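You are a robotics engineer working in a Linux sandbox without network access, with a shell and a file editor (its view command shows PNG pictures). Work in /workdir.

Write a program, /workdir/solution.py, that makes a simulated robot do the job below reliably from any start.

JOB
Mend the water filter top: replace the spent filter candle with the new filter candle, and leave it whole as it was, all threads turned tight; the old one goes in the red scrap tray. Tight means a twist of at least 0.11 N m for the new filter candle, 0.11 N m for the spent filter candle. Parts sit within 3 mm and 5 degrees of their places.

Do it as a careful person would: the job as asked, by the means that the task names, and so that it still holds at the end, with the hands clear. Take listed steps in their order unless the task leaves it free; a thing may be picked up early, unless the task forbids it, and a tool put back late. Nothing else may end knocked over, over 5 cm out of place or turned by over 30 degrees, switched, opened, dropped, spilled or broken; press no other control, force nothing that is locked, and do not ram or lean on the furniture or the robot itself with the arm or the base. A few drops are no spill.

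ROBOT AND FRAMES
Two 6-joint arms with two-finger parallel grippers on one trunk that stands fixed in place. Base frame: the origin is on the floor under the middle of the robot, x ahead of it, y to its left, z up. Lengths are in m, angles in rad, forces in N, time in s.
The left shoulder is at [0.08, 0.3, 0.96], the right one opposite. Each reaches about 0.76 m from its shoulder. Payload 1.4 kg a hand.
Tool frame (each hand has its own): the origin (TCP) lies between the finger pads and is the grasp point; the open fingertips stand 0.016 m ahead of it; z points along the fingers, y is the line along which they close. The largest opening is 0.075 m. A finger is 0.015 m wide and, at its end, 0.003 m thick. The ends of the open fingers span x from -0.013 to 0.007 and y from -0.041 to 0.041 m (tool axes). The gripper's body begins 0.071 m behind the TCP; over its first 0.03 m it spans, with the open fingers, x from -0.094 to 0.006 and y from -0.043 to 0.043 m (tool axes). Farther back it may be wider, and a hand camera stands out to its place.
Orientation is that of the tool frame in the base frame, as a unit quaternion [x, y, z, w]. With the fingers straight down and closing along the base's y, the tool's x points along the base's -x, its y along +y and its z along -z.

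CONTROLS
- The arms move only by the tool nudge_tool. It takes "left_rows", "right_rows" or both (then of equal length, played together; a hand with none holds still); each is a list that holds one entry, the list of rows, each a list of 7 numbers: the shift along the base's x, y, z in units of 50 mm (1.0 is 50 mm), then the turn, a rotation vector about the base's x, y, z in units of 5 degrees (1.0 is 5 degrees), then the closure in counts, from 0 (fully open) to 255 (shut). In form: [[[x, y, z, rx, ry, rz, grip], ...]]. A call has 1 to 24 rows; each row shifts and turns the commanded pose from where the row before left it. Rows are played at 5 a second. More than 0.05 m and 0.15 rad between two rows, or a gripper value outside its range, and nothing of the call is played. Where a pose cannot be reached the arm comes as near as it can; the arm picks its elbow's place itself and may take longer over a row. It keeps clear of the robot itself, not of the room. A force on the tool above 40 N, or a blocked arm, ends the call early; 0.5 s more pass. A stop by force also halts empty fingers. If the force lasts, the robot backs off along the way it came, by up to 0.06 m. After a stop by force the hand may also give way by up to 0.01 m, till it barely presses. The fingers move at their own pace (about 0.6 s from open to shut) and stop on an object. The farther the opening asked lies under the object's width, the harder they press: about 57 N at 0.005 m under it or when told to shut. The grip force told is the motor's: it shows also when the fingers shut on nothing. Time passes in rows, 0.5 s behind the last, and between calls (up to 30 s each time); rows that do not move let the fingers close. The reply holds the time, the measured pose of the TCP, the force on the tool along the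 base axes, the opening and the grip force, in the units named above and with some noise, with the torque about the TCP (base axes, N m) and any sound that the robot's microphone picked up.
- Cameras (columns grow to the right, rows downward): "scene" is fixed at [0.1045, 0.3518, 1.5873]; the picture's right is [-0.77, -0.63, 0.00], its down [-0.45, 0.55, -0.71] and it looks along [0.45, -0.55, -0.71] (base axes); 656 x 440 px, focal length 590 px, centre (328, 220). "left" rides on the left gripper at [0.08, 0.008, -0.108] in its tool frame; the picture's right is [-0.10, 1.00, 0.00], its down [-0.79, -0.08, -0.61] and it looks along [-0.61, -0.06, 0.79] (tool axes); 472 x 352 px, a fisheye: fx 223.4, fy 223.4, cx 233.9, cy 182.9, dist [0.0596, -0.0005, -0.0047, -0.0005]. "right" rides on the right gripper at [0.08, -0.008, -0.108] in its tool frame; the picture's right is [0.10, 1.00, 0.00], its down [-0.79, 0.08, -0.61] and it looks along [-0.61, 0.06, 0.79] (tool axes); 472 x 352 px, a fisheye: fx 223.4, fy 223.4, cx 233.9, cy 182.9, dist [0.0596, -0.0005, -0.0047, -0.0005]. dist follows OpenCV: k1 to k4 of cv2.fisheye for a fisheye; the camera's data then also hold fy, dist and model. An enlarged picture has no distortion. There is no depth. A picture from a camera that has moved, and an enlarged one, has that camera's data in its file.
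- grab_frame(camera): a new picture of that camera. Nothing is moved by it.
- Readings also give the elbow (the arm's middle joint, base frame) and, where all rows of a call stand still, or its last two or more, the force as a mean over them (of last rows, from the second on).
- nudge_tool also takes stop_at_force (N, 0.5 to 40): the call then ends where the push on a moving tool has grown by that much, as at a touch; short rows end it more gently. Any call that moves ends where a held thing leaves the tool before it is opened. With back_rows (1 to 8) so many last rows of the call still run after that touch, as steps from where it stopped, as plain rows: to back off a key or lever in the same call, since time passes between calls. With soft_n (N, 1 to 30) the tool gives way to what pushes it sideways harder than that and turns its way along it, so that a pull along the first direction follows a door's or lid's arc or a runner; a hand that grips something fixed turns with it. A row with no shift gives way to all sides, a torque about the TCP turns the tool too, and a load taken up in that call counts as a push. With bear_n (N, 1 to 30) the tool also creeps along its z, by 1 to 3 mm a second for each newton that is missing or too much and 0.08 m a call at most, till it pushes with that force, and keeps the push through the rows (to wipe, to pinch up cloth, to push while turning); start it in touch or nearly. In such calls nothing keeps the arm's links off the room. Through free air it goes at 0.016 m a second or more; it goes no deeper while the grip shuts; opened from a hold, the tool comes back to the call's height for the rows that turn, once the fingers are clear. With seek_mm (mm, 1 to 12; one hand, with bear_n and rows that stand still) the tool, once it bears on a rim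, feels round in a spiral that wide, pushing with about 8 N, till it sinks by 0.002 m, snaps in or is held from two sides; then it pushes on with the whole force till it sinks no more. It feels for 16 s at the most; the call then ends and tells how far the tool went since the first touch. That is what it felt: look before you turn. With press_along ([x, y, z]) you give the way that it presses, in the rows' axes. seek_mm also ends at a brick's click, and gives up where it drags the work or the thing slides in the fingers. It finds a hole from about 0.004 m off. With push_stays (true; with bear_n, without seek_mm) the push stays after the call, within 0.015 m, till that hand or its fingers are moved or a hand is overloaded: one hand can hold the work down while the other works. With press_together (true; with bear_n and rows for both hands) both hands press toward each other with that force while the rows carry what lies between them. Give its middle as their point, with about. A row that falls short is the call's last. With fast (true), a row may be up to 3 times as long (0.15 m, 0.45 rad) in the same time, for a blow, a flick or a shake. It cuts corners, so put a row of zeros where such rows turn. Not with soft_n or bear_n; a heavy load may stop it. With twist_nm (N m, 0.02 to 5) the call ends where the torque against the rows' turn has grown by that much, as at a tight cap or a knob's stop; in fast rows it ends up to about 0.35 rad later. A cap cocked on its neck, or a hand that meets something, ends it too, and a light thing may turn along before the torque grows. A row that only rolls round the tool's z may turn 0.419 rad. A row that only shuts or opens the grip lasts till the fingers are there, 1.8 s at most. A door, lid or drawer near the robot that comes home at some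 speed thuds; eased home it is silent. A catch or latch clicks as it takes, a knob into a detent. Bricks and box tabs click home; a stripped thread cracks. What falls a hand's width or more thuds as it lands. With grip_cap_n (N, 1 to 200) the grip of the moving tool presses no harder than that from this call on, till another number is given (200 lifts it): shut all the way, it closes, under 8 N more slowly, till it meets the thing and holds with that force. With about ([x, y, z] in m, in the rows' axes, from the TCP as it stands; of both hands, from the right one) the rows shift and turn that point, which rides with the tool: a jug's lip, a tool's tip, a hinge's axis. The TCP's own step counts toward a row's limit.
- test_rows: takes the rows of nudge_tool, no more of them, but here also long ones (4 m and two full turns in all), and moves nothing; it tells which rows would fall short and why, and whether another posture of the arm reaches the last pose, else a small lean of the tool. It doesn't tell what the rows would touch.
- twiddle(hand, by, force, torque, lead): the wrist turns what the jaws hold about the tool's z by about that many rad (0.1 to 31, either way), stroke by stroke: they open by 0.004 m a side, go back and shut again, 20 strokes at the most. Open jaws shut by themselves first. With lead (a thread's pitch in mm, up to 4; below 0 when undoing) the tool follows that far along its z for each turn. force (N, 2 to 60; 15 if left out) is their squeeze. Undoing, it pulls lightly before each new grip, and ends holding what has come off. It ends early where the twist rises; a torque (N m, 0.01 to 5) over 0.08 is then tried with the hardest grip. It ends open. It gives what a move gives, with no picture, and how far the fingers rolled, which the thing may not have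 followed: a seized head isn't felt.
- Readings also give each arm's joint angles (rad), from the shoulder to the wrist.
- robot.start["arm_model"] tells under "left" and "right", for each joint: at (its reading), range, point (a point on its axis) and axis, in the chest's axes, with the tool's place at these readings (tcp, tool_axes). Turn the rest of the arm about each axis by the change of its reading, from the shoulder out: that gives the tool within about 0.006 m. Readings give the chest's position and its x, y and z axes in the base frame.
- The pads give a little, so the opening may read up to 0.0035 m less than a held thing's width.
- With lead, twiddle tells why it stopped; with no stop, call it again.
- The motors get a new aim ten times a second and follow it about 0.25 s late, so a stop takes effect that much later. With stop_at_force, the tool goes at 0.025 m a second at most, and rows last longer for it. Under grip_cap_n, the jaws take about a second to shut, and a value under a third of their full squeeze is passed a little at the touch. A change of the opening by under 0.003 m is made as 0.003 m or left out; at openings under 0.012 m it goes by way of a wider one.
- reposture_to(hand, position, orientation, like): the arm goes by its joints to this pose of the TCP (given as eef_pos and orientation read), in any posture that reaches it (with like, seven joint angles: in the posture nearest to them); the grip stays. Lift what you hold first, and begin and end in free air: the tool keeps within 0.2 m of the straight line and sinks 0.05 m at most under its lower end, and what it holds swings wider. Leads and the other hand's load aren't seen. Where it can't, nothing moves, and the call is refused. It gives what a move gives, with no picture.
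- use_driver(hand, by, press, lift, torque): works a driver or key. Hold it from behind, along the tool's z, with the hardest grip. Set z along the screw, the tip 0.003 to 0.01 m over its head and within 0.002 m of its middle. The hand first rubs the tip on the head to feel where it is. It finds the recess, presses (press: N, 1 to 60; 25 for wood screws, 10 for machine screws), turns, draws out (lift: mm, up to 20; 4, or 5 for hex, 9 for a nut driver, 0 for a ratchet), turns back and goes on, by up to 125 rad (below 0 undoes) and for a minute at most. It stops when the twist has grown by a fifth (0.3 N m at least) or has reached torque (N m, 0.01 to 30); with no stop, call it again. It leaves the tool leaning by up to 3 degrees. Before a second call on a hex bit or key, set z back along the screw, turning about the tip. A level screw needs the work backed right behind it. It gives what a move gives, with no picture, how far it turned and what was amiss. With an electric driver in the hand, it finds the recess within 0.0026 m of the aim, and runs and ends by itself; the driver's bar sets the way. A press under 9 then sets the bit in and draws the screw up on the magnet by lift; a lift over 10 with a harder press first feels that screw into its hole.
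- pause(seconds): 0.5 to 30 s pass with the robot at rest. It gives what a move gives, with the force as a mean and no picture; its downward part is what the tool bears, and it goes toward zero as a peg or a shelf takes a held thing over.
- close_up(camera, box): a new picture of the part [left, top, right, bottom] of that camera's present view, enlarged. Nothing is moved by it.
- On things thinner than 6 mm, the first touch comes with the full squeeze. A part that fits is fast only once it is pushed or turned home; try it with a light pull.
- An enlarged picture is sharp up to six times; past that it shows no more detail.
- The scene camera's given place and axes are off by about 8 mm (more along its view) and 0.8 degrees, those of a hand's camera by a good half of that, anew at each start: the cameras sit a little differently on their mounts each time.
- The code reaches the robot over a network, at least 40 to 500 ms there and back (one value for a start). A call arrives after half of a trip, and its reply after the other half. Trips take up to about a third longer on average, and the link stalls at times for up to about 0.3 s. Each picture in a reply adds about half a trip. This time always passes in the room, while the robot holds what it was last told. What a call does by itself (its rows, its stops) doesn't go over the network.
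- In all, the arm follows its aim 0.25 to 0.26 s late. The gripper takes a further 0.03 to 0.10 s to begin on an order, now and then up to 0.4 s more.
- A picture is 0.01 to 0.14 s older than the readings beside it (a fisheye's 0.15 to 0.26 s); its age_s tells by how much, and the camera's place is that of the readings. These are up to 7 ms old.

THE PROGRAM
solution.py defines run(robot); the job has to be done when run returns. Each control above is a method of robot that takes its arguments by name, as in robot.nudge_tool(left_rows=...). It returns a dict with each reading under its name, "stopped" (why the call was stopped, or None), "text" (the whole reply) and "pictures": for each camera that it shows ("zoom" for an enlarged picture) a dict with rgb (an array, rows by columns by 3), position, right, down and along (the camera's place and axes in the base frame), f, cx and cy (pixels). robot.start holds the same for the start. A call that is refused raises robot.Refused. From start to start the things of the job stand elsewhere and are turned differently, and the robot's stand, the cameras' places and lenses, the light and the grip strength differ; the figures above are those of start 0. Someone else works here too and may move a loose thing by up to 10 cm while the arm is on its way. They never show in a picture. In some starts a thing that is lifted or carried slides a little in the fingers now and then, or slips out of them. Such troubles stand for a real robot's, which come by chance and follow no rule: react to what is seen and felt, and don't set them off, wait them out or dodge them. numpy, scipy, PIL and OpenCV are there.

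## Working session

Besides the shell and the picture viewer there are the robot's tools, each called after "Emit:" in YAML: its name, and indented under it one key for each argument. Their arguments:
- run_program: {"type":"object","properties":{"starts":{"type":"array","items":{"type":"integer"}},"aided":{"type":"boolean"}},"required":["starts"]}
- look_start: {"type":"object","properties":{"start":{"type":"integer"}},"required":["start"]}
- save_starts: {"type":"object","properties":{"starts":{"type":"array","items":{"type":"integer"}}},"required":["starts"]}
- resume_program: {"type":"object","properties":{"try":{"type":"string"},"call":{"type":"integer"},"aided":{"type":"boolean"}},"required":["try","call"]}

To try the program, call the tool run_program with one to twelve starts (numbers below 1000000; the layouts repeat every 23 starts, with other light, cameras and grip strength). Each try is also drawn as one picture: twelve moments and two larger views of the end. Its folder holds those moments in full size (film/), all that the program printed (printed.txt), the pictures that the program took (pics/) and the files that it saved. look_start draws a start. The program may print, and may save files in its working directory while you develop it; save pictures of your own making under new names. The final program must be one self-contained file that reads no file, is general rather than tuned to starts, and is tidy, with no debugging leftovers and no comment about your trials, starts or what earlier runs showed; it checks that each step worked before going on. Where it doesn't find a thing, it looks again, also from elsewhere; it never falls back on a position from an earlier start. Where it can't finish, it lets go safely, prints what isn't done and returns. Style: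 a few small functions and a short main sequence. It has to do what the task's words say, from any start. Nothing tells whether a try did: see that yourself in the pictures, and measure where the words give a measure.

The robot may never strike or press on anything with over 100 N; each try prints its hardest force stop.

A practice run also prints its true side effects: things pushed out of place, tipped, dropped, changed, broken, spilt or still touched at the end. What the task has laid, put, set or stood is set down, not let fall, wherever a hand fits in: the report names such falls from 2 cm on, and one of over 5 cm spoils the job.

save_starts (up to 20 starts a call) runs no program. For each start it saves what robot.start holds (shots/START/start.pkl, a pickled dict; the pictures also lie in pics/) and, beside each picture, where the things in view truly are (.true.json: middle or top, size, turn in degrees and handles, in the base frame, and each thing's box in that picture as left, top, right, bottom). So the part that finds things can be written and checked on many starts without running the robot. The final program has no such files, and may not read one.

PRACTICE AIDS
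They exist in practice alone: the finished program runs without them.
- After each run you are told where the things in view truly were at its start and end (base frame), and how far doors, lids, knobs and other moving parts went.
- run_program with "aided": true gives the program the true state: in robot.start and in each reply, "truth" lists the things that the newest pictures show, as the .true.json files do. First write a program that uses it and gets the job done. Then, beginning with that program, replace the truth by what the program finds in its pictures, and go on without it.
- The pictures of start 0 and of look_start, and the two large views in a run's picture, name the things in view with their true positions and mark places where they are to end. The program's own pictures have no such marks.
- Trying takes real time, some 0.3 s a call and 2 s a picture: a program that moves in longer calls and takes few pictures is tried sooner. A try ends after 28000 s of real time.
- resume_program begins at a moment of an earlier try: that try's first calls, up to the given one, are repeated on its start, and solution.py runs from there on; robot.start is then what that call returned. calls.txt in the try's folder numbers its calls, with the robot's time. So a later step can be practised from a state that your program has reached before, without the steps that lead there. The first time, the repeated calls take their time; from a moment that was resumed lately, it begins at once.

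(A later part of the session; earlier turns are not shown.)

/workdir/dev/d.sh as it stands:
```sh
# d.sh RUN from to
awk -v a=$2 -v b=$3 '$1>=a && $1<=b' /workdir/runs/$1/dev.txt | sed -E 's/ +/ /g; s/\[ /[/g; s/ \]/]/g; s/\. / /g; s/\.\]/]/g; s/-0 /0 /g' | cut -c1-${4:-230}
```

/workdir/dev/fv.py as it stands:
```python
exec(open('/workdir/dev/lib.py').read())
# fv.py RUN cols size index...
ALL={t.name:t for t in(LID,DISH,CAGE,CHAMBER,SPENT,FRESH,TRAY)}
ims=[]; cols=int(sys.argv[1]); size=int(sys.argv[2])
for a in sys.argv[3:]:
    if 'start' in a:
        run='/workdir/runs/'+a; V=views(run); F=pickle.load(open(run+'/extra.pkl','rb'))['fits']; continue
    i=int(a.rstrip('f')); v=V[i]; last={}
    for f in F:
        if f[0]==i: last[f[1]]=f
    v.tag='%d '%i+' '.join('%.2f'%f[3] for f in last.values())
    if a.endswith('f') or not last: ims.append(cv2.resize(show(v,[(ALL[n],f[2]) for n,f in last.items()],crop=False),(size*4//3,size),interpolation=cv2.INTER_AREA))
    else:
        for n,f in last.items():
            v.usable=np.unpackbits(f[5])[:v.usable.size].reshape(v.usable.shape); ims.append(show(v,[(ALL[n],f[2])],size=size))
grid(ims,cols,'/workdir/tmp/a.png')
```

```bash
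cd /workdir && bash dev/d.sh 011_start0 0 400 200 | head -150; ls runs/011_start0; nproc; free -g
```

```text
2 1 calibrate right True [75 -3.9 -106]
7 5 calibrate right True [-0.6 0 0 -3.6 0.9 2.5] [-567 105.1 -745.2]
10 10 calibrate right True [0.7 -0.5 -0.1 -2.7 1.1 3.6] [-561.5 103 -746.3]
13 15 calibrate right True [1.1 -0.9 0 -2.4 1.2 3.9] [-558.9 101.9 -747.2]
16 20 survey.find SEE scrap t 0.29 [0.5 28.5 13.4] tilt [3.7 1.2] T[-15 -13 15] y-24 t0 
16 20 survey.find SEE scrap t 0.91 [-13.9 -9.6 6] tilt [-0.8 1] T[-15 -13 15] y-24 t0 
19 24 survey.find.find SEE scrap t 0.89 [-16.3 -11.3 10] tilt [-0.3 1.2] T[-15 -13 15] y-24 t0 
22 27 survey.find SEE lid 0.86 [2.4 -199.1 140.5] tilt [0.6 -0.4] T[0 -200 142] y-90 t0 
25 29 park.take.find SEE lid 0.91 [2 -197.7 139.5] tilt [0.7 -0.5] T[0 -200 142] y-90 t0 
31 36 park.take.pick.travel MOVE short [-1.3 0.5 -1.6] [0.2 0.4 0.1] room 0.33 at [-1.6 -197.9 206.5] miss [-1.3 0.5 -1.6] e [0 0 0.2 0.1 -0.2 -0.1] F [2.2 0.5 1.1] Tz 0.0 g50.2
33 37 park.take.pick SEE lid 0.81 [2 -199.9 143] tilt [0.4 -0.6] T[0 -200 142] y-90 t0 
39 44 park.take.pick GRIP at [-3.6 -199.8 168.3] miss [1.1 -0.4 0] e [0 0.5 -0.7 0.2 -0.1 0.3] F [2.3 -0.5 1.2] Tz 0.03 g25.3 off [-1.1 0.4 -0]
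43 49 park.put.check_hold SEE lid 0.90 [-139.5 -537.9 29.4] tilt [0.2 -0.2] T[-147 -532 25] y-134 t0 
45 52 park.put.lower PUSH at [-146.1 -535.9 41.3] miss [1.3 -0.2 -10.3] e [0 1.2 0.3 -1.7 -0.2 -0] F [-1.5 1.9 5.1] Tz -0.03 g25.3
50 57 park.find SEE lid 0.82 [-146.7 -545.1 12.2] tilt [1 -0.8] T[-151 -540 13] y-134 t0 
53 61 park.take.find SEE straine 0.78 [-3.3 -198.1 125.1] tilt [0.6 -0.5] T[-2 -200 115] y-90 t0 
59 66 park.take.pick SEE straine 0.76 [-1.3 -200 125.7] tilt [0.3 -0.5] T[-2 -200 115] y-90 t0 
62 70 park.take.pick GRIP at [-4.6 -200.6 129.9] miss [-1.3 0.6 0.2] e [0 -0.5 0.8 -0.5 -0.2 0] F [-4.4 -0.1 0.9] Tz -0.03 g52.8 off [1.3 -0.6 -0.2]
67 76 park.put.check_hold SEE straine 0.73 [-119.3 -349.8 24.5] tilt [-1.1 0.2] T[-123 -347 15] y-108 t1 
71 80 park.put.lower PUSH at [-120.9 -349.5 30.5] miss [-2.3 0.7 -8] e [0 1.3 -0.1 -0.3 0.1 0.1] F [-1.1 0.1 4] Tz -0.03 g52.8
76 85 park.find SEE straine 0.71 [-120.6 -349.1 20.6] tilt [0.1 -0.6] T[-121 -347 10] y-108 t0 
79 88 park.take.find SEE candle 0.85 [-0.1 -198.6 62.3] tilt [-3 -0.3] T[0 -200 57] y-90 t0 
83 92 park.take.pick SEE candle 0.80 [0.5 -198 61.5] tilt [-1.4 -0.5] T[0 -200 57] y-90 t0 
86 96 park.take.pick GRIP at [-4.9 -197.5 111.2] miss [-0.4 -0.9 0.5] e [-0.1 0 -0.1 0.3 -0.1 -0] F [1.2 -0.8 0.2] Tz 0.0 g21.1 off [0.4 0.9 -0.6]
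90 101 park.put.check_hold SEE candle 0.82 [-141.4 -199.5 76.6] tilt [1.8 0.8] T[-141 -198 75] y-90 t2 
93 104 park.put.lower PUSH at [-139.2 -199.5 97.7] miss [-5.6 -0.8 -8.3] e [-0.2 1 0.6 -0.2 0.1 0.1] F [-1.2 -0.2 6.5] Tz 0.0 g20.8
98 109 park.find SEE candle 0.88 [-136.9 -207.1 51.5] tilt [0.2 -0.4] T[-133 -206 47] y-89 t0 
101 112 unscrew.find SEE spent c 0.75 [0.7 -197.5 48.7] tilt [2.5 -0.3] T[0 -200 48] y-90 t0 T[0 -200 61] y-90 t0
105 116 unscrew SEE spent c 0.71 [0.9 -198.2 50.7] tilt [1.4 -0.3] T[0 -200 48] y-90 t0 T[0 -200 61] y-90 t0
107 118 unscrew GRIP at [-3.8 -200.2 75.2] miss [-0.1 2.3 1.2] e [0.2 0.2 -0.6 0.7 -0.2 0.3] F [-2.7 -0.1 1.1] Tz 0.02 g52.5 off [0.1 -2.3 -1.2]
108 122 unscrew.twist PUSH 10 at [0.1 -204.7 75] miss [2.3 2.8 0.2] e [0 -0.2 0.4 -0.7 -1 -0.3] F [-5.5 -0.2 9.4] Tz -0.06 g52.2
109 123 unscrew.regrip PUSH at [0.2 -205.9 76.7] miss [-0.8 0.2 -1.7] e [-0.3 -0.4 1.2 -0.8 -0.9 -0.3] F [6.5 0.1 1.6] Tz -0.02 g52.2
113 130 unscrew.regrip SEE spent c 0.71 [1.9 -199.2 52.2] tilt [-0.2 -0.5] T[0 -199 48] y-1 t0 T[0 -199 61] y-90 t0
115 133 unscrew.regrip GRIP at [1.7 -194.9 77.9] miss [0.3 0.1 -0] e [-0.1 -0.1 0.2 -0.2 0 0] F [-3.7 -0.2 0.3] Tz 0.05 g52.2 off [0.1 -0.3 0]
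116 138 unscrew.twist PUSH 2 at [1.8 -204.7 79.3] miss [0.5 1.9 -1.4] e [-0.1 0 0.4 -0.5 -0.7 -0.4] F [-3.6 1.4 0.9] Tz -0.06 g52.2
117 139 unscrew.regrip PUSH at [1.9 -205 79.7] miss [-0.4 -0.5 -0.4] e [-0.3 -0.2 0.5 -0.4 -0.6 -0.3] F [0 0.4 -1.7] Tz -0.04 g52.2
121 146 unscrew.regrip SEE spent c 0.70 [3 -199.6 53] tilt [-0.6 -1] T[1 -199 49] y180 t0 T[1 -199 61] y-90 t0
123 149 unscrew.regrip GRIP at [3 -195.2 78.8] miss [0.4 0.2 -0.1] e [0 0 0.2 -0.2 0.1 -0.1] F [-2.6 -0.9 0] Tz -0.02 g52.2 off [0.2 -0.4 0.1]
124 154 unscrew.twist PUSH 2 at [3 -204.3 80.1] miss [0.8 1.5 -1.3] e [0 0 0.3 -0.5 -0.7 -0.3] F [-6.5 0.7 0.7] Tz -0.05 g52.2
125 155 unscrew.comes_off PUSH at [0.9 -203.2 82.5] miss [2.9 0.4 8.3] e [0 -0.8 -0.4 0 -0.2 0.1] F [-3.7 0.1 -5.1] Tz -0.03 g52.2
126 156 unscrew.regrip PUSH at [-0.7 -202.7 80.8] miss [0.4 -0.6 1.8] e [-0.1 -0.4 0.4 -0.5 0 0.1] F [2.4 0.8 -0.8] Tz 0.0 g52.2
130 164 unscrew.regrip SEE spent c 0.69 [0.2 -197.8 53.7] tilt [-0.9 -1.3] T[-2 -197 50] y0 t0 T[-2 -197 61] y-90 t0
132 166 unscrew.regrip GRIP at [0.2 -193.7 79.5] miss [0.5 0.7 -0.1] e [0.1 0 0 -0.2 0.1 0] F [-5.6 -0.9 -0.2] Tz 0.03 g52.2 off [0.7 -0.5 0.1]
133 172 unscrew.twist PUSH 2 at [0.2 -202.1 80.3] miss [1.1 1.7 -0.9] e [-0.1 0.1 0 -0.4 -0.9 -0.1] F [-5.2 0.5 2.3] Tz -0.03 g52.2
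134 173 unscrew.comes_off PUSH at [-2.8 -200.8 83.3] miss [4 0.5 8.1] e [0 -0.8 -0.3 -0.2 -0.1 0] F [-5 0 -6.5] Tz 0.0 g52.2
135 174 unscrew.regrip PUSH at [-4 -199.8 81.3] miss [-0.1 -1 2.1] e [-0.1 -0.9 1.2 -0.8 0.2 0] F [0.9 0.5 1.1] Tz 0.0 g52.2
139 181 unscrew.regrip SEE spent c 0.72 [-2.9 -195.3 54.6] tilt [-0.8 -1.2] T[-4 -195 51] y-180 t0 T[-4 -195 61] y-90 t0
141 184 unscrew.regrip GRIP at [-2.6 -190.2 80.9] miss [0.1 -0.4 -0.6] e [0 -0.3 0.8 -0.7 0.1 0.1] F [-5.8 -0.7 0.9] Tz -0.04 g52.2 off [-0.4 -0.1 0.6]
142 189 unscrew.twist PUSH 2 at [-2.8 -200.9 81.5] miss [0.5 1.9 -0.6] e [0.1 -0.1 0.3 -0.5 -0.3 0] F [-7.8 0.1 2] Tz -0.07 g52.2
143 190 unscrew.comes_off PUSH at [-3.4 -198.8 83.7] miss [1.1 -0.2 9.2] e [-0.1 -1.2 0.2 0.1 -0.3 0.1] F [-4.5 -0.1 -6.4] Tz -0.03 g52.2
144 191 unscrew.regrip PUSH at [-3.4 -200.3 82.8] miss [-0.8 1.1 0.9] e [0.1 -0.5 0.9 -0.6 -0.2 0] F [1.8 0.2 0.8] Tz -0.01 g52.2
148 198 unscrew.regrip SEE spent c 0.72 [-2 -195.3 55.8] tilt [-0.6 -0.7] T[-4 -195 52] y0 t0 T[-4 -195 61] y-90 t0
150 201 unscrew.regrip GRIP at [-1.9 -190.2 82.4] miss [0.2 -0.7 -0.9] e [-0.1 -0.1 0.5 -0.6 -0.1 0.1] F [-5.3 0.3 0.7] Tz 0.03 g52.2 off [-0.7 -0.2 0.9]
151 206 unscrew.twist PUSH 2 at [-2.2 -201.3 83.4] miss [0.8 1.7 -1] e [0.1 0.1 0.1 -0.4 -0.5 -0.2] F [-5 0.1 0.5] Tz -0.02 g52.2
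152 207 unscrew.comes_off PUSH at [-5.1 -201 85.6] miss [3.6 1.5 8.9] e [0.1 -0.3 -1.2 0.6 -0.3 -0] F [-2.8 0.1 -5.7] Tz -0.02 g52.2
153 208 unscrew.regrip PUSH at [-6.6 -201.1 83.6] miss [0.5 -0.1 1.9] e [-0.1 -0.3 0.3 -0.3 -0.2 -0.1] F [-0.2 0.7 0.5] Tz 0.02 g52.2
157 216 unscrew.regrip SEE spent c 0.66 [-5.8 -195.2 56.4] tilt [-0.6 -0.6] T[-7 -195 53] y-179 t0 T[-7 -195 61] y-90 t0
159 218 unscrew.regrip GRIP at [-5.8 -190.5 80.3] miss [0.4 -0.3 1.9] e [0 -0.1 -0.2 0.1 -0.2 -0.2] F [3.4 -0.9 2.9] Tz -0.03 g52.2 off [-0.3 -0.4 -1.9]
160 224 unscrew.twist PUSH 2 at [-5.9 -199.8 80.8] miss [1 0.6 -0.5] e [0 0 0.1 -0.3 -0.1 -0.2] F [-2.7 0.5 1.2] Tz -0.04 g52.2
161 224 unscrew.comes_off PUSH at [-7.2 -198.3 88.3] miss [2.3 -0.8 4] e [0 -0.4 0 -0.4 0.3 0.1] F [3 0.2 -1.4] Tz -0.02 g52.2
165 231 scrap.find SEE scrap t 0.93 [-12.6 -7.9 9.6] tilt [0.3 -1.2] T[-15 -13 15] y-24 t0 
170 236 scrap.put.check_hold SEE spent c 0.70 [-13 -8 60.5] tilt [-22.8 -9.3] T[-12 -11 57] y-68 t22 
173 240 scrap.put.lower PUSH at [-18.8 -9.9 62.2] miss [-3.9 -1.9 -9.5] e [-0.1 1.1 -0.2 0.7 -0.1 -0.1] F [-0.9 -0.7 1] Tz -0.03 g52.2
178 245 scrap.find SEE spent c 0.60 [-5.9 -5.2 36.2] tilt [-19.7 -6.3] T[-8 -7 38] y-69 t22 
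181 248 calibrate left True [79.2 5 -103]
186 253 calibrate left True [-0.3 0 0 -3.2 0.2 -2.3] [-568.6 112 -748.9]
189 258 calibrate left True [-0.4 -0.1 0 -2.8 -0.3 -2.7] [-565.6 109.8 -746.8]
192 263 calibrate left True [-0.7 -0.3 0 -2.6 -0.5 -3] [-565.4 106.4 -748.1]
195 268 fetch.find SEE new can 0.34 [-34 262.9 39.5] tilt az178 el-1 T[-42 255 27] y13 t95 
195 268 fetch.find SEE new can 0.93 [-43.2 255.9 26.1] tilt az89 el-3 T[-42 255 27] y13 t95 
198 274 fetch.find.find SEE new can 0.91 [-44.6 255.1 25.6] tilt az89 el-3 T[-42 255 27] y13 t95 
204 282 fetch.pick SEE new can 0.74 [-47.5 254.1 26.3] tilt az88 el-4 T[-42 255 27] y13 t95 
207 286 fetch.pick GRIP at [-48.5 251.4 31.1] miss [0.8 0.4 2.5] e [-0.1 -0.1 -0.4 0.4 0 0] F [-0.5 0.8 1.5] Tz 0.0 g51.5 off [2.5 0.8 -0.3]
213 295 hand_over.check_hold SEE new can 0.60 [-144.5 83.4 208] tilt az-89 el49 T[-139 88 203] y131 t42 
219 302 hand_over.pick SEE new can 0.59 [-143.7 89.5 208] tilt az-85 el47 T[-139 88 204] y131 t42 
221 305 hand_over.pick GRIP at [-147.2 71.2 225.4] miss [1.3 0 1] e [0 0 -0.1 -0.1 0.2 -0.1] F [-1.3 -1.7 0.5] Tz 0.0 g50.6 off [-1.4 -0.3 -0.8]
228 316 screw_in.find SEE chamber 0.67 [-5.4 -192.3 61.6] tilt [0.6 -0.3] T[-7 -195 61] y-90 t0 
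232 320 screw_in.line_up.check_hold SEE new can 0.71 [-8 -192.3 140.6] tilt [-6.3 0.2] T[-7 -191 136] y111 t1 T[-7 -195 61] y-90 t0
232 320 screw_in.line_up SEE chamber 0.71 [-6.2 -195.2 62.5] tilt [0.8 -0.2] T[-7 -195 61] y-90 t0 
236 324 screw_in.line_up.check_hold SEE new can 0.56 [-6.5 -195.8 63.3] tilt [-1.5 -0.3] T[-6 -194 58] y110 t6 T[-7 -195 61] y-90 t0
236 324 screw_in.line_up SEE chamber 0.49 [-5.2 -196.8 62.8] tilt [-0.4 -1.2] T[-7 -195 61] y-90 t0 
241 329 screw_in.lower MOVE short [-2.6 -0.4 0.9] [0 0.4 0.1] room 0.25 at [-1.1 -194.9 94.2] miss [-2.6 -0.4 0.9] e [0 -0.1 0.2 0.4 0.1 -0.1] F [-1.4 -0.2 -2.3] Tz 0.03 g49.9
242 330 screw_in.lower PUSH at [-3.3 -195 85.5] miss [-0.4 -0.3 -12.4] e [-0.1 1.4 0 -0.8 -0.2 -0] F [1.3 -0.5 7.2] Tz 0.01 g49.9
247 335 screw_in.lower MOVE short [1 -1.2 2.2] [-0.1 -0.6 -0.1] room 0.24 at [-2.7 -194.1 92.8] miss [1 -1.2 2.2] e [-0.1 -0.9 1.1 -1 0.1 -0] F [-2.6 0.3 -1.8] Tz -0.02 g49.9
248 337 screw_in.lower PUSH at [-3.5 -194.4 85.8] miss [1.8 -0.9 -12.7] e [-0.1 1.3 0.6 -1.7 0.1 -0] F [3.7 -0.4 1.9] Tz 0.0 g49.9
254 343 screw_in.lower PUSH at [-6.6 -195 84.7] miss [0.9 -0.4 -11.7] e [-0.2 1.1 0.7 -1.5 -0.2 -0] F [1.8 -0.3 5.6] Tz 0.02 g49.9
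260 350 screw_in.lower PUSH at [-3.2 -192.8 84.6] miss [-0.5 -0.6 -11.5] e [-0.1 1.2 0.5 -1 0.1 0.1] F [2.3 -0.6 6.7] Tz 0.01 g49.9
266 356 screw_in.lower PUSH at [-3.7 -196 83.7] miss [0 -1.4 -10.7] e [-0.1 0.7 1.1 -1.5 0 -0.3] F [1.2 1.4 3.9] Tz -0.03 g49.6
267 359 screw_in.twist PUSH 2 at [-5.1 -195.5 83.6] miss [0.2 1.1 -3.6] e [0.3 0.2 0.5 -0.5 0.4 -1.4] F [5.2 -0.2 2.6] Tz -0.32 g49.6
268 365 screw_in.twist PUSH 5 at [-4 -195.5 82.2] miss [-0.6 -1 -2.2] e [0 -0.4 1.1 -0.9 0.1 0.4] F [-0.2 0.4 3.6] Tz 0.04 g49.6
269 366 screw_in.regrip PUSH at [-3.5 -193.5 82.8] miss [-0.8 -1.9 -0.5] e [-0.2 -0.3 0.8 -0.4 0.2 0.3] F [0.5 0.3 -2.4] Tz 0.03 g49.6
274 374 screw_in.regrip SEE new can 0.55 [-5.1 -196.2 56.3] tilt [-0.2 0.1] T[-5 -194 53] y22 t0 T[-5 -194 61] y-4 t0
276 376 screw_in.regrip GRIP at [-5 -199.8 81.8] miss [0 -0.4 0.2] e [-0.1 0.3 -0.7 0.5 0 -0.1] F [0.8 1.2 0.9] Tz -0.05 g49.6 off [0.5 0 -0.2]
278 383 screw_in.twist PUSH 5 at [-4.5 -192.1 80.3] miss [-0.5 -0.6 1.5] e [-0.1 0.1 -0.6 0.7 0 0.4] F [-3.3 -0.3 3.5] Tz 0.03 g49.6
279 384 screw_in.regrip PUSH at [-3.9 -191.6 80.7] miss [-0.3 -0.5 -0.5] e [0 0.1 0.1 0 0 0.2] F [-4.5 -0.1 -1] Tz 0.06 g49.6
284 392 screw_in.regrip SEE new can 0.52 [-5.1 -195.9 55.1] tilt [-0.3 -0] T[-5 -194 52] y-158 t0 T[-5 -194 61] y-4 t0
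286 395 screw_in.regrip GRIP at [-4.7 -199.5 81.5] miss [-0.2 -0.4 -0.6] e [0 0.5 -0.7 0.5 0 -0] F [0.8 0.5 0.3] Tz -0.03 g49.6 off [0.4 -0.2 0.6]
288 401 screw_in.twist PUSH 5 at [-3.9 -191.2 79.6] miss [-1.2 -1.1 1.8] e [-0.1 -0.1 -0.1 0.4 0 -0.2] F [-4.2 0.3 2.4] Tz 0.05 g49.6
289 402 screw_in.regrip PUSH at [-3.5 -190.9 80.2] miss [-0.2 -0.4 -0.6] e [-0.1 0.2 -0.2 0.1 0 -0.2] F [-4.7 -0.5 0.1] Tz 0.01 g49.6
293 409 screw_in.regrip SEE new can 0.50 [-4.8 -196.1 53.8] tilt [-1 0.1] T[-5 -195 51] y22 t0 T[-5 -195 61] y-5 t0
299 416 screw_in.regrip GRIP at [-4.6 -200.7 79.7] miss [0.4 0.6 -0.2] e [0.1 0.2 -0.3 0 0 0.1] F [0.5 1.4 0.1] Tz 0.01 g49.6 off [-0.6 0.4 0.2]
301 422 screw_in.twist PUSH 5 at [-3.5 -190.5 78.2] miss [-0.4 -1.1 1.6] e [-0.1 -0.1 -0.2 0.2 -0.1 -0.1] F [-3.9 0.3 2.8] Tz 0.04 g49.6
302 423 screw_in.regrip PUSH at [-3.1 -189.6 78.5] miss [-0.5 -1.1 -0.3] e [-0.1 0.1 0.1 -0.1 0 -0.1] F [-5.4 -0.6 -0.1] Tz -0.07 g49.6
306 430 screw_in.regrip SEE new can 0.50 [-5.1 -195.9 52.2] tilt [-1.6 0.2] T[-5 -194 50] y-158 t0 T[-5 -194 61] y-5 t0
308 433 screw_in.regrip GRIP at [-4.6 -199.6 77.6] miss [0.6 -0.4 0.3] e [0 -0.1 0.1 -0.4 -0.1 0.2] F [0.1 -0.2 0.6] Tz -0.02 g49.9 off [0.4 0.6 -0.3]
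309 438 screw_in.twist PUSH 5 at [-3.5 -191 76.1] miss [0 -1.5 1.5] e [-0.2 -0.1 -0.1 0.1 0 -0.1] F [-7.4 -0.1 4.9] Tz 0.02 g49.9
310 439 screw_in.regrip PUSH at [-3.3 -190.9 76.6] miss [-0.3 -0.1 -0.5] e [0 0.1 -0.1 -0.1 0 -0] F [-2.2 0.2 3.2] Tz -0.03 g49.9
314 447 screw_in.regrip SEE new can 0.44 [-4.9 -195.8 51.3] tilt [-1.1 0.1] T[-5 -195 49] y22 t0 T[-5 -195 61] y-5 t0
316 449 screw_in.regrip GRIP at [-4.4 -199.6 76.5] miss [0.1 -0.3 0.5] e [0 0 -0.2 0.2 0 -0.1] F [-0.8 0.8 -0.3] Tz 0.04 g49.9 off [0.3 0.1 -0.5]
317 451 screw_in.twist PUSH 5 at [-5.7 -199.9 76] miss [0.2 0.5 0.5] e [0.1 0.1 -0.3 0.2 0 0.2] F [3.7 2 4.9] Tz 0.04 g49.9
318 452 screw_in.twist PUSH 5 at [-6.8 -197.5 75.5] miss [0.3 -1.2 1] e [-0.1 0.3 -0.5 0.4 0.2 0.4] F [1.4 -0.3 4.9] Tz 0.05 g49.9
319 453 screw_in.twist PUSH 5 at [-7.6 -196.5 75.7] miss [0.3 -1.4 0.8] e [-0.1 0.4 -0.9 0.8 0.1 0.1] F [3.3 -0.4 4] Tz 0.03 g49.9
320 455 screw_in.twist PUSH 5 at [-7.9 -196 75.4] miss [0.2 -0.9 1.2] e [-0.2 0.2 -0.6 0.5 0.1 0.3] F [2.8 0.7 3.9] Tz 0.06 g49.9
321 456 screw_in.twist PUSH 5 at [-8 -194.3 75.2] miss [0.1 -1.5 1.3] e [-0.2 0.5 -1.1 1.1 0 0.1] F [0 -0.4 2.4] Tz 0.03 g49.9
322 457 screw_in.twist PUSH 5 at [-7.7 -193.3 74.9] miss [0 -1.3 1.6] e [-0.1 0.3 -0.8 0.8 0 0.3] F [0.4 0.7 5.9] Tz 0.04 g49.9
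323 459 screw_in.twist PUSH 5 at [-6.9 -192.9 75] miss [-0.2 -0.7 1.5] e [-0.2 0.4 -1.1 1.2 -0.2 0.2] F [-2.6 1 5.3] Tz 0.08 g49.9
324 460 screw_in.twist PUSH 5 at [-5.8 -193.6 75.1] miss [-0.6 0.8 1.5] e [0 0.2 -0.7 0.7 -0.1 0.2] F [-3.6 0.2 3.6] Tz 0.05 g49.9
325 462 screw_in.twist PUSH 5 at [-5 -191.3 74.8] miss [-0.3 -1 1.7] e [-0.2 0.3 -0.8 0.9 -0.2 0.3] F [-1.9 0.6 3.9] Tz 0.08 g49.9
326 463 screw_in.twist PUSH 5 at [-3.9 -193.1 74.8] miss [-0.2 0.9 1.7] e [0 0.2 -0.7 0.8 -0.3 0.8] F [-4.6 1.1 4.2] Tz 0.15 g49.9
327 464 screw_in.regrip PUSH at [-3.3 -193.2 75.4] miss [-0.4 -0.2 -0.6] e [0 0.2 -0.3 0.2 -0.1 0.2] F [-1 0.7 0.6] Tz 0.11 g49.9
332 472 screw_in.regrip SEE new can 0.40 [-5.5 -194.9 50.5] tilt [-2.8 0.1] T[-4 -194 48] y-158 t0 T[-4 -194 61] y-5 t0
334 475 screw_in.regrip GRIP at [-4.1 -198.7 76.4] miss [0.2 -0.2 -0.2] e [0 -0.2 0.4 -0.4 0 0.3] F [-1.5 -1.1 0.9] Tz -0.1 g49.6 off [0.2 0.2 0.2]
335 476 screw_in.twist PUSH 5 at [-5.6 -198.7 76.1] miss [0.4 0.3 0.4] e [0 0 -0.1 -0.3 0 1.8] F [2.8 -1.1 4.9] Tz 0.31 g49.6
336 477 screw_in.twist PUSH 5 at [-5.8 -198.4 76] miss [0.2 0.1 0.4] e [0 0 0 -0.4 0 1.7] F [4.1 -0.2 5] Tz 0.28 g49.6
337 478 screw_in PUSH at [-5.2 -198.2 76.1] miss [-0.2 -0.1 0.3] e [0 0.1 -0.3 0.2 -0.1 -0.2] F [-1.4 -0.6 1.2] Tz -0.04 g49.6
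342 484 refit.find SEE chamber 0.60 [-4.7 -191.4 60] tilt [1.4 -0.2] T[-4 -194 61] y-21 t0 
345 487 refit.take.find SEE candle 0.93 [-136.6 -208 51] tilt [0.3 -0.7] T[-133 -206 47] y-89 t0 
349 490 refit.take.pick SEE candle 0.84 [-134.2 -208.5 49.1] tilt [0.4 -0.7] T[-133 -206 47] y-89 t0 
353 496 refit.take.pick GRIP at [-138 -208.4 98.3] miss [-0.4 -0.6 1.2] e [-0.1 -0.4 0.5 -0.3 0.2 0.3] F [-1.1 0.2 0.5] Tz 0.0 g20.8 off [0.4 0.6 -1.2]
359 502 refit.line_up.check_hold SEE candle 0.84 [-4.1 -190.7 142] tilt [-0.4 0] T[-4 -191 139] y-87 t1 
359 502 refit.line_up SEE chamber 0.61 [-3.5 -192.8 61.4] tilt [0.9 -0.7] T[-4 -194 61] y-21 t0 
366 508 refit.line_up.check_hold SEE candle 0.61 [-3 -192.8 85.7] tilt [-0.4 0.1] T[-4 -192 84] y-87 t0 
366 508 refit.line_up SEE chamber 0.70 [-3.2 -194.3 62.8] tilt [1 -0.1] T[-4 -194 61] y-21 t0 
369 512 refit.lower PUSH at [-10.7 -195.3 110.1] miss [0.4 0.4 -6.7] e [0 0.8 0.1 -0.7 -0.1 -0] F [0.5 -0.4 5] Tz 0.02 g20.8
374 517 refit.find SEE candle 0.86 [-4.6 -193.3 62.4] tilt [-2.7 -0.4] T[-5 -194 57] y-87 t0 
377 519 refit.take.find SEE candle 0.88 [-5.5 -192 62.3] tilt [-2.2 -0.7] T[-5 -194 57] y-87 t0 
383 524 refit.take.pick SEE candle 0.75 [-4.3 -192.1 61.3] tilt [-1.4 -0.5] T[-5 -194 57] y-87 t0 
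385 528 refit.take.pick GRIP at [-10.4 -193.6 109.7] miss [0.3 1 1.8] e [0.1 0 -0.3 0.4 0 -0.3] F [2.1 0.3 4.1] Tz 0.0 g20.8 off [-0.3 -1 -1.8]
391 533 refit.line_up.check_hold SEE candle 0.77 [-5.2 -193.7 147.2] tilt [1 -0.5] T[-4 -194 143] y-88 t2 
391 533 refit.line_up SEE chamber 0.65 [-3.5 -192 61.9] tilt [0.8 -0.7] T[-4 -194 61] y-21 t0 
395 537 refit.line_up.check_hold SEE candle 0.70 [-5.5 -192.3 86.5] tilt [-0.4 0.5] T[-5 -194 82] y-88 t1 
395 537 refit.line_up SEE chamber 0.70 [-3.3 -191.8 62.3] tilt [0.9 -0.2] T[-4 -194 61] y-21 t0 
399 541 refit.lower PUSH at [-8.3 -192.1 109.8] miss [-0.7 0.2 -10.3] e [0.1 0.8 1.1 -1.7 -0.1 -0.2] F [0.9 -0.9 5.5] Tz -0.02 g20.8
calls.txt
dev.txt
extra.pkl
film
film.png
log.pkl
pics
printed.txt
solution.py
2
               total        used        free      shared  buff/cache   available
Mem:               3           0           3           0           0           3
Swap:              0           0           0
```

```bash
cd /workdir && cat dev/lib.py; cat dev/bundle.py; cat runs/011_start0/printed.txt | head -30
```

```text
import sys,pickle,glob,json,time
for f in sorted(glob.glob('/workdir/src/[a-d]_*.py')): exec(compile(open(f).read(),f,'exec'))
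sys.path.insert(0,'/workdir/dev'); from cam import grid
np.set_printoptions(precision=4,suppress=True,linewidth=200)
class Pin(View):
    def __init__(s,p,camera):
        View.__init__(s,dict(p,dist=[0,0,0,0]),camera); s.lens=np.tan; s.usable[2:-2,2:-2]=1
class FakeArm:
    def __init__(s,m,g): s.mount=m; s.gap=lambda:g
def frame(p): T=np.eye(4); T[:3,:3]=np.transpose([p['right'],p['down'],p['along']]); T[:3,3]=p['position']; return T
def views(run):
    log=pickle.load(open(run+'/log.pkl','rb')); ex=pickle.load(open(run+'/extra.pkl','rb')); out={}; last={}
    for i,tag,side,C,m,g in ex['views']:
        p=list(log[i][2]['pictures'].values())[0]
        if side.startswith('zoom'):
            s=side[4:]; st=log[0][2] if 'left' in log[0][2]['pictures'] else pickle.load(open('/workdir/shots/'+run.split('start')[1]+'/start.pkl','rb')); full=st['pictures'][s]
            rd={}
            for e in log[:i]: rd.update(e[2])
            def rp(r): return pose(r[s+'_eef_pos'],Rotation.from_quat(r[s+'_orientation']).as_rotvec())
            told=rp(rd)@inv(rp(st))@frame(full)
            v=Pin(p,C@inv(told)@frame(p) if told is not None else C)
        else: v=hide_hand(View(p,C),FakeArm(m,g))
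        v.tag=f'{i} {tag} {side}'; v.mount=m; out[i]=v
    return out
def show(v,items,scale=2,crop=True,size=472):
    im=cv2.resize(v.rgb,None,fx=scale,fy=scale,interpolation=cv2.INTER_CUBIC); P=[]
    for part,T in items:
        S=inv(v.camera)@T; s=part.outline(inv(S)[:3,3]); px,ac=v.across(apply(S,s[:,:3]),s[:,3:6]@S[:3,:3].T); f,g=v.edges(px,ac,s[:,6:],2)
        ok=g&(norm(f-px)<1); se=v.sees(px)
        for p,o,e in zip(px,ok,se):
            if e: cv2.circle(im,tuple(((p+.5)*scale*16-8).astype(int)),12,(0,255,0) if o else (255,0,255),-1,cv2.LINE_AA,4); P.append(p)
    if crop and P:
        P=np.array(P)*scale; c=(P.min(0)+P.max(0))/2; h=max((P.max(0)-P.min(0)).max()/2+15,40); k=size/(2*h)
        im=cv2.warpAffine(im,np.array([[k,0,size/2-k*c[0]],[0,k,size/2-k*c[1]]]),(size,size),flags=cv2.INTER_LINEAR)
    cv2.putText(im,v.tag,(3,14),0,.5,(255,255,0)); return im
exec(open('/workdir/dev/lib.py').read())
from scipy.sparse import lil_matrix
ALL={t.name:t for t in(LID,DISH,CAGE,CHAMBER,SPENT,FRESH)}
TH={'lid':.05,'strainer dish':.02,'candle cage':.094,'chamber':.122,'spent candle':.069,'new candle':.069}
runs=[a for a in sys.argv[1:] if 'start' in a]; obs=[]; groups={}
for r in runs:
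    run='/workdir/runs/'+r; V=views(run); F=pickle.load(open(run+'/extra.pkl','rb'))['fits']; log=pickle.load(open(run+'/log.pkl','rb'))
    B=[np.array(t['centre'])-[0,0,.001] for e in log for t in e[2].get('truth') or [] if t['name']=='filter work board'][0]
    last={(f[0],f[1]):f for f in F}; count={}
    for (i,n),f in last.items():
        if n not in ALL or f[3]<.5 or not f[6]: continue
        t=f[6]; v=View.__new__(View); v.__dict__.update(V[i].__dict__); v.usable=np.unpackbits(f[5])[:v.usable.size].reshape(v.usable.shape)
        key=(n,V[i].tag.split()[1]); count[key]=count.get(key,0)+1
        if count[key]>2: continue
        c=np.array(t['centre'])-B; T=f[2].copy()
        if t['tilt']==0: T=pose(c-TH[n]/2*UP); tl=.4
        elif t['tilt']>90: z=T[:3,2]; T=pose(c,np.arctan2(z[1],z[0])*UP)@pose(turn=(0,t['tilt']*DEG,0))@pose(-TH[n]/2*UP); tl=1.5
        elif t['tilt']<3: T=pose(c-TH[n]/2*UP); tl=1.5
        else: continue
        g=groups.setdefault((r,V[i].tag.split()[2],abs(c[1]+.2)<.03 and abs(c[0])<.05 or n),len(groups))
        obs.append(dict(v=v,p=ALL[n],T=T,g=g,tl=tl,x=np.zeros(5),tag=r[4:]+' '+V[i].tag,T0=f[2]))
print(len(obs),len(groups))
# shared parameters: equal radii / heights move together
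par=[]; C0={n:p.corners.copy() for n,p in ALL.items()}; IDX={}
for n,p in ALL.items():
    I=-np.ones(p.corners.shape,int)
    for a in(0,1):
        for val in sorted(set(p.corners[:,a])):
            if val==0: continue
            I[p.corners[:,a]==val,a]=len(par); par.append((n,a,val))
    IDX[n]=I
NP=len(par); NG=len(groups); z=np.zeros(NP+3*NG+5*len(obs))
sig=np.array([.0003 if (val==ALL[n].corners[:,a].max() and n=='chamber') else .0007 if val==ALL[n].corners[:,a].max() else .002 for n,a,val in par])
def corners(n,z): return C0[n]+np.r_[z[:NP],0][IDX[n]]
def place(k,z):
    o=obs[k]; x=z[NP+3*NG+5*k:][:5]; return inv(o['v'].camera)@stepped(o['T'],z[NP+3*o['g']:][:3]+x[:3])@pose(turn=(x[3],x[4],0))
for k,o in enumerate(obs): z[NP+3*NG+5*k:][:3]=apply(o['T0'],.03*UP)-apply(o['T'],.03*UP)
for reach in (5,3,2,2):
    for n,p in ALL.items(): p.corners=corners(n,z)
    for k,o in enumerate(obs):
        S=place(k,z); p=o['p']; s=p.outline(inv(S)[:3,3]); px,ac=o['v'].across(apply(S,s[:,:3]),s[:,3:6]@S[:3,:3].T); f,g=o['v'].edges(px,ac,s[:,6:],reach)
        s=s[g]; rz=np.c_[norm(s[:,:2]),s[:,2]]; a,b=p.corners[:-1],p.corners[1:]
        t=np.clip(((rz[:,None]-a)*(b-a)).sum(-1)/((b-a)**2).sum(-1),0,1); j=norm(a+t[...,None]*(b-a)-rz[:,None]).argmin(1)
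        o.update(j=j,t=t[np.arange(len(j)),j][:,None],ang=np.arctan2(s[:,1],s[:,0]),f=f[g],ac=ac[g],share=(g&(norm(f-px)<1)).sum()/max(1,o['v'].sees(px).sum()))
    def one(k,z):
        o=obs[k]; c=corners(o['p'].name,z); rz=c[o['j']]*(1-o['t'])+c[o['j']+1]*o['t']
        m=((o['v'].pixels(apply(place(k,z),circle(rz[:,0],rz[:,1],o['ang'])))-o['f'])*o['ac']).sum(1)/.5
        return .6*np.sign(m)*np.sqrt(np.log1p(m*m))
    def res(z):
        X=z[NP+3*NG:].reshape(-1,5)
        return np.concatenate([one(k,z) for k in range(len(obs))]+[z[:NP]/sig,z[NP:NP+3*NG]/.003,(X/[[.0015]*3+[o['tl']*DEG]*2 for o in obs]).ravel()])
    m=len(res(z)); Sp=lil_matrix((m,len(z)),dtype=int); r=0
    for k,o in enumerate(obs):
        n=len(o['j']); cols=[i for i in set(IDX[o['p'].name].ravel()) if i>=0]+list(NP+3*o['g']+np.arange(3))+list(NP+3*NG+5*k+np.arange(5))
        for c in cols: Sp[r:r+n,c]=1
        r+=n
    for i in range(len(z)): Sp[r+i,i]=1
    sc=np.r_[np.full(NP+3*NG,.001),np.tile([.001]*3+[.01]*2,len(obs))]
    f=least_squares(res,z,jac_sparsity=Sp,x_scale=sc,max_nfev=25); z=f.x; print(reach,f.cost)
np.set_printoptions(precision=1)
for n in ALL: print(n,(corners(n,z)*1000).round(1).tolist(),'share %.2f'%np.mean([o['share'] for o in obs if o['p'].name==n]),'mean x',np.mean([z[NP+3*NG+5*k:][:5] for k,o in enumerate(obs) if o['p'].name==n],0)*[1e3,1e3,1e3,57,57])
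for g,i in groups.items():
    if g[2] is True or g[2] is np.True_: print(g,z[NP+3*i:][:3]*1000)
refit: the candle cage does not sit right
refit: the candle cage does not sit right
refit: the candle cage does not sit right
Not done: the candle cage does not sit right
calls 622 pictures 98 time 757.2 real 2078
```

```bash
cd /workdir && python3 dev/fv.py 4 330 011_start0 213f 219f 232f 236f 274f 332f 170f 178f
```

```text
(no output)
```

View /workdir/tmp/a.png

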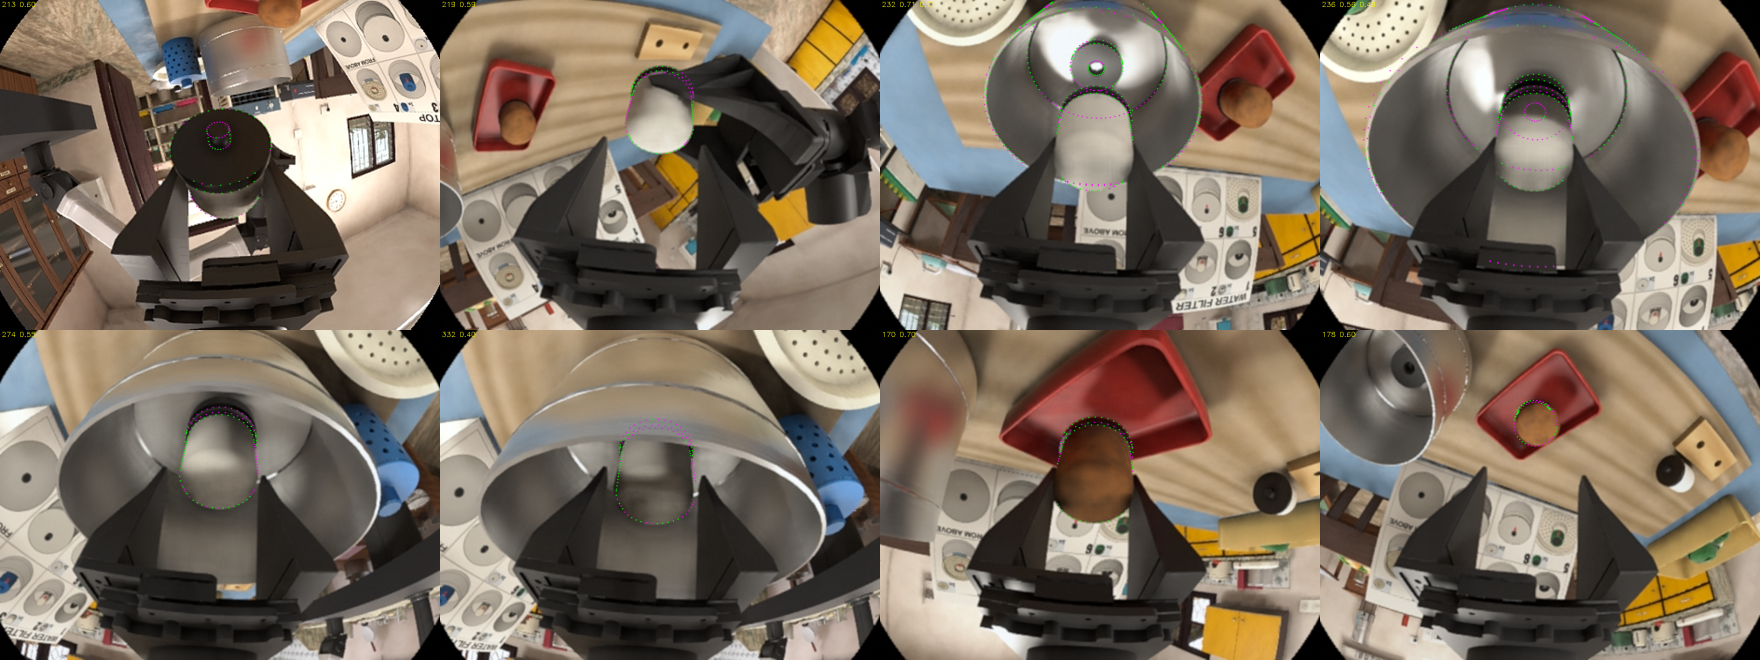

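```bash
cd /workdir && cp -r src src_011 && time python3 dev/bundle.py 011_start0 011_start3 011_start7 2>&1 | tail -14
```

```text
81 14
5 2351.5397459234837
3 1877.1134193596117
2 1656.9862631284982
2 1593.8576826251078
lid [[0.0, 0.0], [91.9, 0.0], [91.9, 8.6], [45.0, 28.0], [10.8, 31.0], [12.6, 36.6], [12.6, 47.2], [9.9, 49.7], [0.0, 49.7]] share 0.91 mean x [0.5 0.1 0.4 0.1 0.2]
strainer dish [[0.0, 0.0], [75.0, 0.0], [80.0, 19.7], [87.7, 19.7], [87.7, 20.1], [76.5, 20.1], [73.0, -0.1], [24.6, -0.1], [24.6, 20.1], [23.5, 18.2], [23.5, 30.9], [20.8, 35.8], [16.5, 35.8], [0.0, 35.8]] share 0.76 mean x [-0.1  0.2  0.1  0.1 -0.1]
candle cage [[0.0, 0.0], [33.6, 0.0], [33.6, 78.1], [10.7, 78.1], [10.7, 94.1], [0.0, 94.1]] share 0.84 mean x [0.4 0.3 0.3 0.  0. ]
chamber [[0.0, 0.0], [84.4, 0.0], [84.4, 121.4], [83.8, 121.4], [83.8, 11.4], [28.9, 11.4], [28.9, 22.7], [9.5, 22.7], [0.0, 15.0]] share 0.66 mean x [-0.6  0.1 -1.1  0.   0.4]
spent candle [[0.0, 0.0], [6.0, 0.0], [6.0, 15.2], [28.6, 15.2], [28.6, 16.3], [26.2, 16.3], [26.2, 56.5], [23.6, 63.5], [12.0, 67.3], [0.0, 69.0]] share 0.75 mean x [-0.3 -0.2  0.3  0.  -0.1]
new candle [[0.0, 0.0], [5.7, 0.0], [5.7, 9.4], [28.5, 9.4], [28.5, 16.8], [26.6, 16.8], [26.6, 56.6], [22.9, 64.4], [12.0, 68.3], [0.0, 69.2]] share 0.70 mean x [-0.3 -0.8 -0.   0.1 -0.5]
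('011_start0', 'right', np.True_) [0.7 0.9 1.7]
('011_start3', 'right', np.True_) [-1.1  2.1  0.8]
('011_start7', 'right', np.True_) [-1.2  4.7  2.6]
real	0m35.293s
user	0m47.466s
sys	0m0.744s
```

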